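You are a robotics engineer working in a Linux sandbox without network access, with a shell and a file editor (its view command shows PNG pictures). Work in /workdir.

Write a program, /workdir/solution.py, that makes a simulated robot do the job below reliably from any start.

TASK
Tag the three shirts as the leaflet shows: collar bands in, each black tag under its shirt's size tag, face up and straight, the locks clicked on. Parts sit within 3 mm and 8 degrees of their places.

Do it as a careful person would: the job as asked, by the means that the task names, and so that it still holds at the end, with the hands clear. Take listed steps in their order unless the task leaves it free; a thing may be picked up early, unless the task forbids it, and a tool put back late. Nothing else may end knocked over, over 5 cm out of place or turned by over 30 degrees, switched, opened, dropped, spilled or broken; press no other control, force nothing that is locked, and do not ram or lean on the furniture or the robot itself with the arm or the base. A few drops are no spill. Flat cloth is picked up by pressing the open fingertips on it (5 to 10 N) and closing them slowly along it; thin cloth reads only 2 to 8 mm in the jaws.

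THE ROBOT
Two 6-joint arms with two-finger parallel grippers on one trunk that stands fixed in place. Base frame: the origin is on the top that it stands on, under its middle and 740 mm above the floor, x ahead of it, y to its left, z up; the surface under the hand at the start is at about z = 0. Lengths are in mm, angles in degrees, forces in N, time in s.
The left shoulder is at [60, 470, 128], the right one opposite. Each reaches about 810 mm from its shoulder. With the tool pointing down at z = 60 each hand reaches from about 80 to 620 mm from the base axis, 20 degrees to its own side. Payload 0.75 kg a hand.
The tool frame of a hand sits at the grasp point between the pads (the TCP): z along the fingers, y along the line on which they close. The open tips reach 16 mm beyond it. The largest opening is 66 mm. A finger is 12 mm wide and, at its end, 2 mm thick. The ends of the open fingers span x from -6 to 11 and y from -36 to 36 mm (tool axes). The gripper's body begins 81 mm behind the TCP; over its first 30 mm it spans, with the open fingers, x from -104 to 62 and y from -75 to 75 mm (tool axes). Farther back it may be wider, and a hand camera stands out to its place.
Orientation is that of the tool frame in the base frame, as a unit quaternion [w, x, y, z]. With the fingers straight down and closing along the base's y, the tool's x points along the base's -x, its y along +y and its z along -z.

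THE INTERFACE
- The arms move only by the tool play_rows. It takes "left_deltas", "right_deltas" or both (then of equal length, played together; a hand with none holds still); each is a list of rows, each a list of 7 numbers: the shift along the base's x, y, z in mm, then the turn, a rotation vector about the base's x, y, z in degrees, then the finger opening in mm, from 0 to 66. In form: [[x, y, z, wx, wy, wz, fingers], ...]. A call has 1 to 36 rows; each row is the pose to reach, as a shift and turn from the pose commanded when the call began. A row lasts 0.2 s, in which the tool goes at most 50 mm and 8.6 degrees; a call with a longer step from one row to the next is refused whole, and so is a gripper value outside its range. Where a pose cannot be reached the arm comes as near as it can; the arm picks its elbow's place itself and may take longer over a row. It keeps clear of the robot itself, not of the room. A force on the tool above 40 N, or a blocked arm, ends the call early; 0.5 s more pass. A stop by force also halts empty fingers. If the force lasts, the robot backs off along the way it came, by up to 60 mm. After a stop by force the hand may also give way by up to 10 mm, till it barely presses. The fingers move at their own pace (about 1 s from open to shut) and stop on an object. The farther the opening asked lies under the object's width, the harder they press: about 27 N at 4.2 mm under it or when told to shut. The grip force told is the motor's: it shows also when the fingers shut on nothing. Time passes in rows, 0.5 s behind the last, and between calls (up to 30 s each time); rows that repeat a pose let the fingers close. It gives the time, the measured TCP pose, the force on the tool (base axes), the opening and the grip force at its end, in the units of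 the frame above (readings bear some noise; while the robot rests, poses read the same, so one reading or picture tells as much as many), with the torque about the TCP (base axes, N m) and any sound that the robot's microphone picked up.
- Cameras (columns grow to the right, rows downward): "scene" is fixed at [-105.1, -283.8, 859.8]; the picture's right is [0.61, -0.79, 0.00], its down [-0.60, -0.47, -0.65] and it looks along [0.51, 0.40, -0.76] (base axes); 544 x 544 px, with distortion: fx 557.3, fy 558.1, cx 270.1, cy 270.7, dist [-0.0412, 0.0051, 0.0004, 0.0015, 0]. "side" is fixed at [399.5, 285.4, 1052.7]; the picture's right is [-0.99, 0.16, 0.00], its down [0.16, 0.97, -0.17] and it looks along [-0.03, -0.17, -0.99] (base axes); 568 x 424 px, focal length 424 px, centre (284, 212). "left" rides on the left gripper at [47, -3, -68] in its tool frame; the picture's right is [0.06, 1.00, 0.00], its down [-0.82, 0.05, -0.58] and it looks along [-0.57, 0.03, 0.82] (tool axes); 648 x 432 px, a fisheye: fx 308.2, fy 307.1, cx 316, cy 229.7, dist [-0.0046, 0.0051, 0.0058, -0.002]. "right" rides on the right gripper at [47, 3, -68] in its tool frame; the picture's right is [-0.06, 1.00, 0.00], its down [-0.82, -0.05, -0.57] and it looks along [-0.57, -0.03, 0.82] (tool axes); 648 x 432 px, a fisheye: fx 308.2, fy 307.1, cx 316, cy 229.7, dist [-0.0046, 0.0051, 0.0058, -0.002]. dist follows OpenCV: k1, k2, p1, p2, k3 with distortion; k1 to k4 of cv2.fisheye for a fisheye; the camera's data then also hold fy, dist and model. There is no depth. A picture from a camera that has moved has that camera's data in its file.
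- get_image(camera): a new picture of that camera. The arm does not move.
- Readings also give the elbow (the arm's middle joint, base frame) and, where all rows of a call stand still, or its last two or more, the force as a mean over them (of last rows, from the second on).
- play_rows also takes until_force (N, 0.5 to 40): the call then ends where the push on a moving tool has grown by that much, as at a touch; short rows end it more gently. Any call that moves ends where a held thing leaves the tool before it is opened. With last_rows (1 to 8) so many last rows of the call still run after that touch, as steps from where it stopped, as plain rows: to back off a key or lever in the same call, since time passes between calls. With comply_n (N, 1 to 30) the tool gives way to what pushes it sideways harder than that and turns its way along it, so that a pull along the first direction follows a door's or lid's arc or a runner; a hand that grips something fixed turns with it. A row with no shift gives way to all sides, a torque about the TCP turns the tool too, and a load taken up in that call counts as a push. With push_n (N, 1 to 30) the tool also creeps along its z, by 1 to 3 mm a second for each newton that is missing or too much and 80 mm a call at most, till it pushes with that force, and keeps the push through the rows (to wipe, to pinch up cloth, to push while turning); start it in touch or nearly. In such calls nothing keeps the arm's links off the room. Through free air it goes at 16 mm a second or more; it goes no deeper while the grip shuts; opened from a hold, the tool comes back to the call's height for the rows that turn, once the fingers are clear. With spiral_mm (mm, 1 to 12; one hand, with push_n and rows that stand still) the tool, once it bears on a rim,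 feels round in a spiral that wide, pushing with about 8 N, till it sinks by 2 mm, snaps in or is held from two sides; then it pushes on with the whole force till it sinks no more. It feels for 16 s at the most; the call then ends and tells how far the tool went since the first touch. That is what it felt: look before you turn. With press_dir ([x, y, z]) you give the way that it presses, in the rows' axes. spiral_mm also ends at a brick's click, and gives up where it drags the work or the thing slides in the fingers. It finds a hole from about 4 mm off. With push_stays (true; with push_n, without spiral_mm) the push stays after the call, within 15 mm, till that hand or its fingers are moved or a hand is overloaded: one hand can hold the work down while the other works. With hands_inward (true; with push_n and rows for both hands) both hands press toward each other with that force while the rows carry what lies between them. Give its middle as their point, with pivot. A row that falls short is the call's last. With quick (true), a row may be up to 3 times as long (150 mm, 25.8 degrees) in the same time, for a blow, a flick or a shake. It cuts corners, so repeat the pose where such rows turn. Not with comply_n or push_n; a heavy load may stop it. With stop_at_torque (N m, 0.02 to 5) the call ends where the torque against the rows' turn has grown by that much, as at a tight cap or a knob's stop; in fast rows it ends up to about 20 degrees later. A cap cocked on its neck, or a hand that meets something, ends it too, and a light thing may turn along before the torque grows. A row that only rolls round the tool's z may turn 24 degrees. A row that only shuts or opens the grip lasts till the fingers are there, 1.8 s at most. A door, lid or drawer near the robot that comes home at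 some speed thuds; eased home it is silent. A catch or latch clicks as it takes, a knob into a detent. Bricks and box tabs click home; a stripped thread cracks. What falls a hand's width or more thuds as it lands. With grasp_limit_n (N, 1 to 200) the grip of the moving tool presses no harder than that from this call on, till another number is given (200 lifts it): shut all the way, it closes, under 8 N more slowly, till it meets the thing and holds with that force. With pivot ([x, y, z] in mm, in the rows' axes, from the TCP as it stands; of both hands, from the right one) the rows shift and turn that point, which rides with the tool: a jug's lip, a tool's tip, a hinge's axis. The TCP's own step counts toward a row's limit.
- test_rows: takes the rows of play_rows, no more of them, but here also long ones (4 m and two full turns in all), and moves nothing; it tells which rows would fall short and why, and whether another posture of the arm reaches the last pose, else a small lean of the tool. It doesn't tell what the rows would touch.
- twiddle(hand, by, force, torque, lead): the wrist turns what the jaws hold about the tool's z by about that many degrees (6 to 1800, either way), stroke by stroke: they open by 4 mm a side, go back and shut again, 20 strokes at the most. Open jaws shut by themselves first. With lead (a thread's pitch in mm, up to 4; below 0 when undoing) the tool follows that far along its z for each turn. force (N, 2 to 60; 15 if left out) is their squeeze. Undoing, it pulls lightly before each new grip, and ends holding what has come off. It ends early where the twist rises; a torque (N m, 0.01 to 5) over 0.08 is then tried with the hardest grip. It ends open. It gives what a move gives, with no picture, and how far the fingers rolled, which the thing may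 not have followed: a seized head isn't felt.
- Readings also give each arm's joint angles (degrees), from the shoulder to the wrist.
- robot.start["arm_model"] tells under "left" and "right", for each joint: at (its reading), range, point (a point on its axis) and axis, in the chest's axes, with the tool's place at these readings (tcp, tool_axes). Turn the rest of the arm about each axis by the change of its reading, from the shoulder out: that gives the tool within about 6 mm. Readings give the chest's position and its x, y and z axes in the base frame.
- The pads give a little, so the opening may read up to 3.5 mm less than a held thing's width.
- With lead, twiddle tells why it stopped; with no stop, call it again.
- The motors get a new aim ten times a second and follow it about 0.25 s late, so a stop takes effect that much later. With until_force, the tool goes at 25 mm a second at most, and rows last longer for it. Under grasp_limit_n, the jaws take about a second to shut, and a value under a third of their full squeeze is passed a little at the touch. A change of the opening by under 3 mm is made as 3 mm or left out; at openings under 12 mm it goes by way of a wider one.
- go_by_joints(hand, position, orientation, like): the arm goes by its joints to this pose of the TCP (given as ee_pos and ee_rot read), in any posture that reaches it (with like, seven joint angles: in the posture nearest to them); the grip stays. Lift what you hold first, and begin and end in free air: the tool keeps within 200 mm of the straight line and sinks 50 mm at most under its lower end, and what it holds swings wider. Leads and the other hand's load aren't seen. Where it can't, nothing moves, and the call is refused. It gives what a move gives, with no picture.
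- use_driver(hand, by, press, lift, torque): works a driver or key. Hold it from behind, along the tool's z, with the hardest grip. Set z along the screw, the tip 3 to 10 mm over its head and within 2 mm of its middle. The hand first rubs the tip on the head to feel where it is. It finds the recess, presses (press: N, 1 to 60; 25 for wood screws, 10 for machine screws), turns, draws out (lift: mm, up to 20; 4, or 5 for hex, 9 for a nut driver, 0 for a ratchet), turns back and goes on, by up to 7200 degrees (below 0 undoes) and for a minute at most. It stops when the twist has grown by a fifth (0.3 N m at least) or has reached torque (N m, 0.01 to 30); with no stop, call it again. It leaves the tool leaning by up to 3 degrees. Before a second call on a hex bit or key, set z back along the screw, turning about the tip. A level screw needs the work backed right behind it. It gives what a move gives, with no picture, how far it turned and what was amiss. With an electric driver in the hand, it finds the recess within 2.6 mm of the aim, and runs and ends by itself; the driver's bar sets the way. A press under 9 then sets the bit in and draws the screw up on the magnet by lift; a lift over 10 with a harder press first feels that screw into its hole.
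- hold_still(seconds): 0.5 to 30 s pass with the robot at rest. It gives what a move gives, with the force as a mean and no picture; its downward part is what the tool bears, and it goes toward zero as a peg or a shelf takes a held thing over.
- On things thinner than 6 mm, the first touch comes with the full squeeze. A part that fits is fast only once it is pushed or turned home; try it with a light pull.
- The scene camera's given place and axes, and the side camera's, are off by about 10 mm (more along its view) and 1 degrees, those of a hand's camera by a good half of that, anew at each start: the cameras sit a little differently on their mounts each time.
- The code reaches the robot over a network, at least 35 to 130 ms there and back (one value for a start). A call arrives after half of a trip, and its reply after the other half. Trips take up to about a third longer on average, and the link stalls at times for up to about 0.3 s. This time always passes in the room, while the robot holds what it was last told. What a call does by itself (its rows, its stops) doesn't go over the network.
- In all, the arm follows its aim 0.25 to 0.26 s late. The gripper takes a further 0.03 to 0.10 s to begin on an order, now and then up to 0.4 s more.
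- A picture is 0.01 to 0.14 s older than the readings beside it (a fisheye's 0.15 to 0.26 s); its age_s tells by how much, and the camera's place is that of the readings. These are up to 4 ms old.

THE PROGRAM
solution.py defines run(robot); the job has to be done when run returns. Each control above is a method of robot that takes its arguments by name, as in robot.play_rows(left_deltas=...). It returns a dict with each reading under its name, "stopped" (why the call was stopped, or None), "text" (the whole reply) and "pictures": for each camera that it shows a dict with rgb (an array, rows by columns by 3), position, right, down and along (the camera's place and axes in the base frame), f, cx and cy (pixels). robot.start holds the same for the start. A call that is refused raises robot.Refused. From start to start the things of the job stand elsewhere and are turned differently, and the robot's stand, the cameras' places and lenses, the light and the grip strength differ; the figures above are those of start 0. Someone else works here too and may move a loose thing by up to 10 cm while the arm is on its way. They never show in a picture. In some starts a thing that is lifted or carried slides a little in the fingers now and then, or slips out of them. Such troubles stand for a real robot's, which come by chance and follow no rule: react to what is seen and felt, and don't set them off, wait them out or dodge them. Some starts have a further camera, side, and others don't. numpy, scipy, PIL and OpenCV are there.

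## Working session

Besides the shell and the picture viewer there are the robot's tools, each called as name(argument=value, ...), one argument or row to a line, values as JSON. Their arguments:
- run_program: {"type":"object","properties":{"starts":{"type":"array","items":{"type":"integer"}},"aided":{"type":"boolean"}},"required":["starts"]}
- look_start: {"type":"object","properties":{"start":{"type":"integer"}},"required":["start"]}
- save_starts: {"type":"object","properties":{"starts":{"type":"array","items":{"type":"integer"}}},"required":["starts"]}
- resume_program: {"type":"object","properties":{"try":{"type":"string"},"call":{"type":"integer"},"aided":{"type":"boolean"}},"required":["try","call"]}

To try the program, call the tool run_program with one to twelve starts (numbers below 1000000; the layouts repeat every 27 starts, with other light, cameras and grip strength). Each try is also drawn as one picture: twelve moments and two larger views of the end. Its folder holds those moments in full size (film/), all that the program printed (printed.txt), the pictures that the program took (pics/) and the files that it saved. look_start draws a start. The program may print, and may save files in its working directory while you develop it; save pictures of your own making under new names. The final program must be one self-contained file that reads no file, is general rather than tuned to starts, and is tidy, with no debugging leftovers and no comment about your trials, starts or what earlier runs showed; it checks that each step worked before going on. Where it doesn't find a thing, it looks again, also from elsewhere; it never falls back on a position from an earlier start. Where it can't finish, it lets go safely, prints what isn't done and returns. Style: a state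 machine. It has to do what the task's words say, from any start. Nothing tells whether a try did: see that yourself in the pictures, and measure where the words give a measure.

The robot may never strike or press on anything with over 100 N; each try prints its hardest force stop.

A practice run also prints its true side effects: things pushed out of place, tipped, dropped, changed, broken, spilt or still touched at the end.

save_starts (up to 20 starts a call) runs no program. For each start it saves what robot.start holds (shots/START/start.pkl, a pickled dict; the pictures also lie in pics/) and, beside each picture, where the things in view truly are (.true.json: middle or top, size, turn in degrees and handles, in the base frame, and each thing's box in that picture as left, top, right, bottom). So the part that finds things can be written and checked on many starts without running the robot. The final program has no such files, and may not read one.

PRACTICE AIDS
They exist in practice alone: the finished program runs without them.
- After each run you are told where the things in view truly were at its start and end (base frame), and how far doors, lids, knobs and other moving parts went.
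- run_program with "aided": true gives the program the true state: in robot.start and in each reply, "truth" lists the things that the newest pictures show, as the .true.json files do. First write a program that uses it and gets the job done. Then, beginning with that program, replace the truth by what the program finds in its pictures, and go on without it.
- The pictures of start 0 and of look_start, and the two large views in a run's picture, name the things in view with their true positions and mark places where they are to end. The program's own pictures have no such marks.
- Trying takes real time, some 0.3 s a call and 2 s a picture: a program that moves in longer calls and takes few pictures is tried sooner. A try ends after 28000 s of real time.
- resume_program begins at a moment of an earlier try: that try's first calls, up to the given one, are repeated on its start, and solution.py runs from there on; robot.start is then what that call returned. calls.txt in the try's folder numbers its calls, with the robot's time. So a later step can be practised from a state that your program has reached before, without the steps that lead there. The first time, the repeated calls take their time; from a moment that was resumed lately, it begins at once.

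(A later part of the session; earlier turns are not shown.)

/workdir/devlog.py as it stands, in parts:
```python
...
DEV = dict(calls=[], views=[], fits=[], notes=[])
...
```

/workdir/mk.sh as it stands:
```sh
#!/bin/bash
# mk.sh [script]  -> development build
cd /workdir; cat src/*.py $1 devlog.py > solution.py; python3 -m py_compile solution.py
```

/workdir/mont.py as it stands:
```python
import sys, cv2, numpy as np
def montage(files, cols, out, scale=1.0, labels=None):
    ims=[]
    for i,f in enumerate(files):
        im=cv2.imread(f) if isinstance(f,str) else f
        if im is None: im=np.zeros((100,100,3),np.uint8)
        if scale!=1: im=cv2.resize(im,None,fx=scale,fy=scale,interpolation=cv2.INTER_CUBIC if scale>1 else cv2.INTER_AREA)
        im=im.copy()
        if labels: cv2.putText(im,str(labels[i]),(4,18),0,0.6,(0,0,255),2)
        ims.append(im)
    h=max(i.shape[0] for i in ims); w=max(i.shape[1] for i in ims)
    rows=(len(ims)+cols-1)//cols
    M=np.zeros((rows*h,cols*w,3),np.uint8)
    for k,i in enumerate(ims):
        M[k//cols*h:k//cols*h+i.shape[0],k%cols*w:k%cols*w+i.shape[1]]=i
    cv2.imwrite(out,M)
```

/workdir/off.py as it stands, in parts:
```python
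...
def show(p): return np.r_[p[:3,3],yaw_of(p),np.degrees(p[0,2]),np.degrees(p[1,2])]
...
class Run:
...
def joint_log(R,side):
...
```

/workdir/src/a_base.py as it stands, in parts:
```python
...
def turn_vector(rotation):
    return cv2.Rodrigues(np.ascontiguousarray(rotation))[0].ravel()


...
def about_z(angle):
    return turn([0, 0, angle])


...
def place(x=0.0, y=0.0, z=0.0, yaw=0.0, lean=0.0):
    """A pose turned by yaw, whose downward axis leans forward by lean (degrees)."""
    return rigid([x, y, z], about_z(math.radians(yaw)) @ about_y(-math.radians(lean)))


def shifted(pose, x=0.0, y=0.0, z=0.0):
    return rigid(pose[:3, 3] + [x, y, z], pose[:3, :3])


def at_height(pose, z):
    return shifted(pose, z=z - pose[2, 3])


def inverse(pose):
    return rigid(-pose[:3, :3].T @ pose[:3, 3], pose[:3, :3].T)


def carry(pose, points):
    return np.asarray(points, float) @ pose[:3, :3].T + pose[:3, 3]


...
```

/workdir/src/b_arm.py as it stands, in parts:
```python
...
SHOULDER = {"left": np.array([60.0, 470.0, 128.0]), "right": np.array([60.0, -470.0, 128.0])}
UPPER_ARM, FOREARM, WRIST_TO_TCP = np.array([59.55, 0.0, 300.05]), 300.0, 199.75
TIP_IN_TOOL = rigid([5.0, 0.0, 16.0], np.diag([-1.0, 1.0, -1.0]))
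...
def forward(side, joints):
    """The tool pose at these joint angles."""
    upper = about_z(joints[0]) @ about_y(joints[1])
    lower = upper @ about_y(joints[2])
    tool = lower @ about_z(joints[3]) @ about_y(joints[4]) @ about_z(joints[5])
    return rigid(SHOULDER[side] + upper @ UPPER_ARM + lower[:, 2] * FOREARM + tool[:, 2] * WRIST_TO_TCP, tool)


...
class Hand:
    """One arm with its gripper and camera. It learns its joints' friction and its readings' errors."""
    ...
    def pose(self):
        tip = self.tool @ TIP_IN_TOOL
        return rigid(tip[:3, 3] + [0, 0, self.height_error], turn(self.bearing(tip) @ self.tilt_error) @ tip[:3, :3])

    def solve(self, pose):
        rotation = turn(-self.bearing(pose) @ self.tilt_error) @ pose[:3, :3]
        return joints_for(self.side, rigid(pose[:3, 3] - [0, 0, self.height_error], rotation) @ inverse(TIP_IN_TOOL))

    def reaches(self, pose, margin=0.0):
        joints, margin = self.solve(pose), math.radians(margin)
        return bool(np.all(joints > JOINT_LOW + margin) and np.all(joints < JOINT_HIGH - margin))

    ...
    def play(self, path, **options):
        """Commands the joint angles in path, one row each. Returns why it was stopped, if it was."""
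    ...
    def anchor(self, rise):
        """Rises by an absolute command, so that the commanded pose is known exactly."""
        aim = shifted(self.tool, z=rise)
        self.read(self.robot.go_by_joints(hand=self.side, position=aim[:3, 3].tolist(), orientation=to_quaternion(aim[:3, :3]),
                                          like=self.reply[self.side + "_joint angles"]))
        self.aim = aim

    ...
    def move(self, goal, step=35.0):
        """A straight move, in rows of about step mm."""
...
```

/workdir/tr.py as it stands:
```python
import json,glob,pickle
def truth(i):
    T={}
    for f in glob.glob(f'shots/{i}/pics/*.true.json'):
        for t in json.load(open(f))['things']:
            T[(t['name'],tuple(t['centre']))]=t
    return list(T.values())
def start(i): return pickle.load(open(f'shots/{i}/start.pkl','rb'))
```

```bash
cd /workdir && cat > t.py <<'E'
from off import *
def lead(side,q,h):
    t=forward(side,q); w=t[:3,3]-WRIST_TO_TCP*t[:3,2]-SHOULDER[side]; u=(math.hypot(w[0],w[1])-400)/200
    return np.radians(np.array([0,-1.16-0.65*u,-0.36-0.09*u,0,0,0])+h*np.array([0.16,1.05+0.38*u,0.35-0.11*u,0.13,0.19,0.14]))
E=[];P=[];S=[];H=[];N=[]
for nm in ('016_start3','016_start4','016_start5'):
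  R=Run(nm)
  for side in ('left','right'):
    J=[e for e in joint_log(R,side) if 'cam' not in e]
    for a,b in zip(J,J[1:]):
        if len(b['cmd'])<7 or np.abs(b['cmd'][-1]-b['cmd'][-3]).max()>1e-6: continue
        h=np.sign(b['cmd'][-1]-b['cmd'][-5])
        if np.abs(b['q']-a['q']).max()>3: continue
        q=np.radians(b['q']); pred=np.radians(b['cmd'][-1])-lead(side,q,h)
        E.append(np.degrees(q-pred)); T=forward(side,pred)
        B=about_z(q[0])
        P.append(np.r_[B.T@(b['tool'][:3,3]-T[:3,3]),np.degrees(B.T@turn_vector(b['tool'][:3,:3]@T[:3,:3].T))])
        t1,t0=forward(side,np.radians(b['cmd'][-1])),forward(side,np.radians(b['cmd'][-5]))
        S.append(np.r_[B.T@(t1[:3,3]-t0[:3,3]),np.degrees(B.T@turn_vector(t1[:3,:3]@t0[:3,:3].T))]); H.append(h); N.append(len(b['cmd']))
E,P,S,H,N=map(np.array,(E,P,S,H,N))
for nm,X in (('step',S),('head',H)):
    X=np.c_[X,np.ones(len(X))]; c=np.linalg.lstsq(X,P,rcond=None)[0]; print(nm,(P-X@c).std(0)); print(c.T)
print(np.percentile(np.abs(P),[50,80,95,100],axis=0))
for lo,hi in ((7,10),(10,14),(14,19)): print(lo,P[(N>=lo)&(N<hi)].std(0))
print(np.corrcoef(P.T))
E
python3 t.py
```

```text
step [0.71 0.61 0.82 0.15 0.17 0.14]
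[[-0.14  0.04 -0.05 -0.23 -0.76  0.13 -0.1 ]
 [-0.03  0.04 -0.05  0.47 -0.17 -0.08  0.01]
 [-0.16  0.01  0.1   0.08 -0.36  0.11 -0.09]
 [ 0.    0.01 -0.02  0.08 -0.08 -0.05 -0.01]
 [ 0.05  0.01  0.01 -0.02  0.14 -0.1   0.02]
 [-0.03 -0.   -0.01 -0.1  -0.07  0.03 -0.  ]]
head [0.69 0.6  0.81 0.15 0.17 0.14]
[[ 0.05 -0.13  0.09 -0.01 -0.16 -0.01 -0.09]
 [ 0.06  0.03  0.01  0.13  0.04  0.04 -0.  ]
 [ 0.05 -0.35  0.09  0.05 -0.05  0.04 -0.06]
 [ 0.01  0.01 -0.    0.02 -0.01  0.02 -0.01]
 [ 0.01  0.01 -0.04  0.    0.02  0.    0.02]
 [-0.    0.01  0.02 -0.02  0.01 -0.01  0.  ]]
[[0.45 0.37 0.53 0.11 0.13 0.1 ]
 [0.89 0.8  1.03 0.19 0.23 0.19]
 [1.6  1.19 1.71 0.3  0.32 0.28]
 [2.54 2.15 4.09 0.49 0.64 0.41]]
7 [0.79 0.57 1.12 0.16 0.18 0.13]
10 [0.84 0.56 0.77 0.16 0.18 0.14]
14 [0.65 0.66 0.88 0.14 0.18 0.15]
[[ 1.   -0.09  0.34 -0.02 -0.43 -0.06]
 [-0.09  1.    0.03  0.17 -0.04  0.02]
 [ 0.34  0.03  1.   -0.18 -0.53 -0.04]
 [-0.02  0.17 -0.18  1.    0.07 -0.11]
 [-0.43 -0.04 -0.53  0.07  1.   -0.03]
 [-0.06  0.02 -0.04 -0.11 -0.03  1.  ]]
```

```bash
cd /workdir && cat > e6.py <<'E'


def lead(side,q,h):
    t=forward(side,q); w=t[:3,3]-WRIST_TO_TCP*t[:3,2]-SHOULDER[side]; u=(math.hypot(w[0],w[1])-400)/200
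    return np.radians(np.array([0,-1.16-0.65*u,-0.36-0.09*u,0,0,0])+h*np.array([0.16,1.05+0.38*u,0.35-0.11*u,0.13,0.19,0.14]))
def run(robot):
    L=Hand(robot,'left'); L.anchor(20); out=[]
    for x,y,lean in ((300,250,18),(300,50,20)):
        goal=place(x,y,90,0,lean); L.move(shifted(goal,z=10))
        for rep in range(8):
            for name,zs in (('1row',[0]),('3mm',[3,0]),('1mm',[5,4,3,2,1,0]),('.5mm',np.arange(5.5,-.1,-.5)),('.2mm',[4,2,1.6,1.4,1.2,1,.8,.6,.4,.2,0]),('.02mm',[4,2,.1,.08,.06,.04,.02,0])):
                def cmd(z,s):
                    q=L.solve(shifted(goal,z=z)); d=(L.solve(shifted(goal,z=z+s))-q)
                    return q+lead('left',q,np.clip(d/np.radians(0.04),-1,1))
                L.play([cmd(z,1) for z in (6,12,12,12)]+[cmd(z,-1) for z in (9,6,6,6)])
                L.play([cmd(z,-1) for z in list(zs)+[0]*3])
                out.append((y,name,L.pose[:3,3]-goal[:3,3],np.degrees(turn_vector(L.pose[:3,:3]@goal[:3,:3].T))))
        for name in ('1row','3mm','1mm','.5mm','.2mm','.02mm'):
            e=np.array([np.r_[o[2],o[3]] for o in out if o[0]==y and o[1]==name]); print(y,name,e.mean(0)[:3],e.std(0))
E
./mk.sh e6.py
```

```text
(no output)
```

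run_program(
  starts=[3],
  aided=true,
)

```text
start 3: the program ran to its end; ended at 465 s after 195 calls; force stops 0; side effects: none; picture: runs/017_start3/film.png
truly, at the start (base frame, mm): shirt board middle [260.0, 43.0, 20.0], turned -86.0 degrees; collar band middle [198.0, 498.0, 10.0], turned -107.0 degrees; black hang tag middle [521.0, 291.0, 14.0], turned -94.0 degrees; size six tag middle [505.0, 46.0, 14.0], turned -94.0 degrees; collar band middle [286.0, 439.0, 10.0], turned -87.0 degrees; black hang tag middle [509.0, 128.0, 14.0], turned -94.0 degrees; size four tag middle [495.0, -118.0, 14.0], turned -94.0 degrees; collar band middle [407.0, 500.0, 10.0], turned -88.0 degrees; black hang tag middle [497.0, -36.0, 14.0], turned -94.0 degrees; size eight tag middle [515.0, 210.0, 14.0], turned -94.0 degrees; tag lock middle [506.0, -199.0, 12.0], turned 86.0 degrees; tag lock middle [467.0, -238.0, 12.0], turned 86.0 degrees; tag lock middle [500.0, -283.0, 12.0], turned 86.0 degrees; tag rack middle [504.0, 12.0, 7.0], turned -94.0 degrees; thumb nut middle [310.0, -425.0, 7.0], turned 90.0 degrees; eyelet middle [370.0, -425.0, 8.0], turned 90.0 degrees
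truly, at the end (base frame, mm): shirt board middle [260.0, 43.0, 20.0], turned -86.0 degrees; collar band middle [198.0, 498.0, 10.0], turned -107.0 degrees; black hang tag middle [521.0, 291.0, 14.0], turned -94.0 degrees; size six tag middle [505.0, 46.0, 14.0], turned -94.0 degrees; collar band middle [286.0, 439.0, 10.0], turned -87.0 degrees; black hang tag middle [509.0, 128.0, 14.0], turned -94.0 degrees; size four tag middle [495.0, -118.0, 14.0], turned -94.0 degrees; collar band middle [407.0, 500.0, 10.0], turned -88.0 degrees; black hang tag middle [497.0, -36.0, 14.0], turned -94.0 degrees; size eight tag middle [515.0, 210.0, 14.0], turned -94.0 degrees; tag lock middle [506.0, -199.0, 12.0], turned 86.0 degrees; tag lock middle [467.0, -238.0, 12.0], turned 86.0 degrees; tag lock middle [500.0, -283.0, 12.0], turned 86.0 degrees; tag rack middle [504.0, 12.0, 7.0], turned -94.0 degrees; thumb nut middle [310.0, -425.0, 7.0], turned 90.0 degrees; tagging leaflet middle [689.0, 64.0, 133.0], turned -90.0 degrees
250 1row [-0.67  0.21 -0.21] [0.31 0.61 0.3  0.04 0.08 0.1 ]
250 3mm [-0.73  0.5  -0.44] [0.4  0.49 0.35 0.08 0.07 0.14]
250 1mm [-0.65  0.34 -0.13] [0.45 0.27 0.39 0.07 0.04 0.13]
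250 .5mm [-0.42  0.7  -0.7 ] [0.4  0.41 0.3  0.12 0.09 0.11]
250 .2mm [-0.84  0.67 -0.97] [0.3  0.58 0.62 0.13 0.11 0.1 ]
250 .02mm [-0.5   0.58 -0.99] [0.41 0.65 0.72 0.12 0.1  0.12]
50 1row [ 0.08 -0.38  0.48] [1.06 1.06 0.85 0.14 0.1  0.13]
50 3mm [-0.   0.   0.3] [0.7  0.86 0.67 0.15 0.09 0.18]
50 1mm [ 0.03 -0.3   0.35] [0.58 0.63 0.61 0.16 0.08 0.17]
50 .5mm [-0.37  0.1  -0.2 ] [0.39 0.54 0.76 0.18 0.06 0.28]
50 .2mm [-0.53  0.12  0.  ] [0.51 0.36 0.41 0.12 0.09 0.18]
50 .02mm [-0.15 -0.15 -0.02] [0.58 0.59 0.58 0.19 0.12 0.09]
```

```bash
cd /workdir && cat > e6.py <<'E'


def run(robot):
    out=[]
    def test(L,goal):
        rows=[]
        for p in (at_height(goal,120),goal):
            t=p@inverse(TIP_IN_TOOL); rows.append([*(t[:3,3]-L.aim[:3,3]),*np.degrees(turn_vector(t[:3,:3]@L.aim[:3,:3].T)),66.])
        r=robot.test_rows(**{L.side+'_deltas':np.array(rows).tolist()})
        out.append((L.side,goal,L.reaches(goal),r['text']))
    L=Hand(robot,'left'); L.anchor(20); L.move(place(300,470,150))
    rng=np.random.default_rng(0)
    for k in range(330):
        g=place(rng.uniform(110,290),rng.uniform(380,620),14,rng.uniform(-70,70),rng.uniform(-35,20))
        if L.reaches(g): test(L,g)
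    L.move(place(250,150,120))
    for k in range(90):
        g=place(rng.uniform(90,190),rng.uniform(-10,100),22,rng.uniform(-10,10),rng.uniform(-5,32))
        if L.reaches(g): test(L,g)
    L.move(place(300,470,150))
    L=Hand(robot,'right'); L.anchor(20); L.move(place(250,-100,120))
    for k in range(60):
        g=place(rng.uniform(90,190),rng.uniform(-10,100),22,rng.uniform(-10,10),rng.uniform(-5,32))
        if L.reaches(g): test(L,g)
    DEV['scan']=out
E
./mk.sh e6.py
```

```text
(no output)
```

run_program(
  starts=[3],
  aided=true,
)

```text
start 3: the program ran to its end; ended at 68 s after 485 calls; force stops 0; side effects: none; picture: runs/018_start3/film.png
truly, at the start (base frame, mm): shirt board middle [260.0, 43.0, 20.0], turned -86.0 degrees; collar band middle [198.0, 498.0, 10.0], turned -107.0 degrees; black hang tag middle [521.0, 291.0, 14.0], turned -94.0 degrees; size six tag middle [505.0, 46.0, 14.0], turned -94.0 degrees; collar band middle [286.0, 439.0, 10.0], turned -87.0 degrees; black hang tag middle [509.0, 128.0, 14.0], turned -94.0 degrees; size four tag middle [495.0, -118.0, 14.0], turned -94.0 degrees; collar band middle [407.0, 500.0, 10.0], turned -88.0 degrees; black hang tag middle [497.0, -36.0, 14.0], turned -94.0 degrees; size eight tag middle [515.0, 210.0, 14.0], turned -94.0 degrees; tag lock middle [506.0, -199.0, 12.0], turned 86.0 degrees; tag lock middle [467.0, -238.0, 12.0], turned 86.0 degrees; tag lock middle [500.0, -283.0, 12.0], turned 86.0 degrees; tag rack middle [504.0, 12.0, 7.0], turned -94.0 degrees; thumb nut middle [310.0, -425.0, 7.0], turned 90.0 degrees; eyelet middle [370.0, -425.0, 8.0], turned 90.0 degrees
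truly, at the end (base frame, mm): shirt board middle [260.0, 43.0, 20.0], turned -86.0 degrees; collar band middle [198.0, 498.0, 10.0], turned -107.0 degrees; black hang tag middle [521.0, 291.0, 14.0], turned -94.0 degrees; size six tag middle [505.0, 46.0, 14.0], turned -94.0 degrees; collar band middle [286.0, 439.0, 10.0], turned -87.0 degrees; black hang tag middle [509.0, 128.0, 14.0], turned -94.0 degrees; size four tag middle [495.0, -118.0, 14.0], turned -94.0 degrees; collar band middle [407.0, 500.0, 10.0], turned -88.0 degrees; black hang tag middle [497.0, -36.0, 14.0], turned -94.0 degrees; size eight tag middle [515.0, 210.0, 14.0], turned -94.0 degrees; tag lock middle [506.0, -199.0, 12.0], turned 86.0 degrees; tag lock middle [467.0, -238.0, 12.0], turned 86.0 degrees; tag lock middle [500.0, -283.0, 12.0], turned 86.0 degrees; tag rack middle [504.0, 12.0, 7.0], turned -94.0 degrees; thumb nut middle [250.0, -425.0, 7.0], turned 90.0 degrees; thumb nut middle [310.0, -425.0, 7.0], turned 90.0 degrees
```

```bash
cd /workdir && cat > t.py <<'E'
from off import *
import collections,re
R=Run('018*'); S=R.D['scan']
C=collections.Counter(re.sub(r'[-\d.]+','#',s[3])[:330] for s in S)
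for k,v in C.most_common(6): print(v,k)
ok=np.array(['every row is in reach' in s[3] for s in S]); P=np.array([s[1] for s in S])
near=P[:,1,3]>300
print(near.sum(),ok[near].mean(),ok[~near].mean())
best=[]
for bx in (-20,-40,-60,-80):
  for bz in (40,60,80,100,130,160):
    for by in (0,20,40,60):
      d=np.array([min(np.linalg.norm(carry(p,[(bx,by,bz),(bx,-by,bz)])[:,:2]-[60,470],axis=1)) for p in P[near]])
      r=d[~ok[near]].max(); best.append(((d[ok[near]]>r).mean(),bx,by,bz,r))
print(sorted(best)[::-1][:5])
for s,o in zip(S,ok):
    if s[1][1,3]<300 and not o: print(s[0],show(s[1]).round(0),end='; ')
E
python3 t.py
```

```text
326 every row is in reach
88 left hand would fall short: row # (row #: the arm would meet the robot's body; short by # mm and # degrees; no clear posture reaches the last pose from here)
39 left hand would fall short: row # (row #: the arm would meet the robot's body; short by # mm and # degrees; no clear posture reaches the last pose from here; it does with the tool turned by [#, #, #] degrees about the base axes)
13 left hand would fall short: row #, # (row #: the arm would meet the robot's body; short by # mm and # degrees; no clear posture reaches the last pose from here)
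7 left hand would fall short: row # (row #: the arm would meet the robot's body; short by # mm and # degrees; another posture of the arm reaches the last pose)
4 right hand would fall short: row # (row #: the arm would meet the robot's body; short by # mm and # degrees; another posture of the arm reaches the last pose)
329 0.5683890577507599 0.9266666666666666
[(np.float64(0.8128342245989305), -20, 60, 40, np.float64(134.51127983357594)), (np.float64(0.7433155080213903), -20, 40, 80, np.float64(151.86935758026894)), (np.float64(0.732620320855615), -20, 40, 60, np.float64(151.57540952251097)), (np.float64(0.7219251336898396), -20, 60, 60, np.float64(141.36085336417418)), (np.float64(0.6898395721925134), -20, 40, 100, np.float64(156.8618858318347))]
left [101.  43.  22.   4. -28.  -2.]; left [109.  32.  22.   3. -28.  -2.]; left [102.  31.  22.   0. -19.  -0.]; left [105.  16.  22.   7. -22.  -3.]; left [102.  15.  22.   8. -23.  -3.]; right [124.  89.  22.  -8. -29.   4.]; right [116.  77.  22.  -2. -28.   1.]; right [ 93.   6.  22.   6. -19.  -2.]; right [ 90.  74.  22.   3. -29.  -1.]; right [110.  32.  22.  -3. -28.   2.]; right [112.  69.  22.  -8. -30.   4.]; 
```

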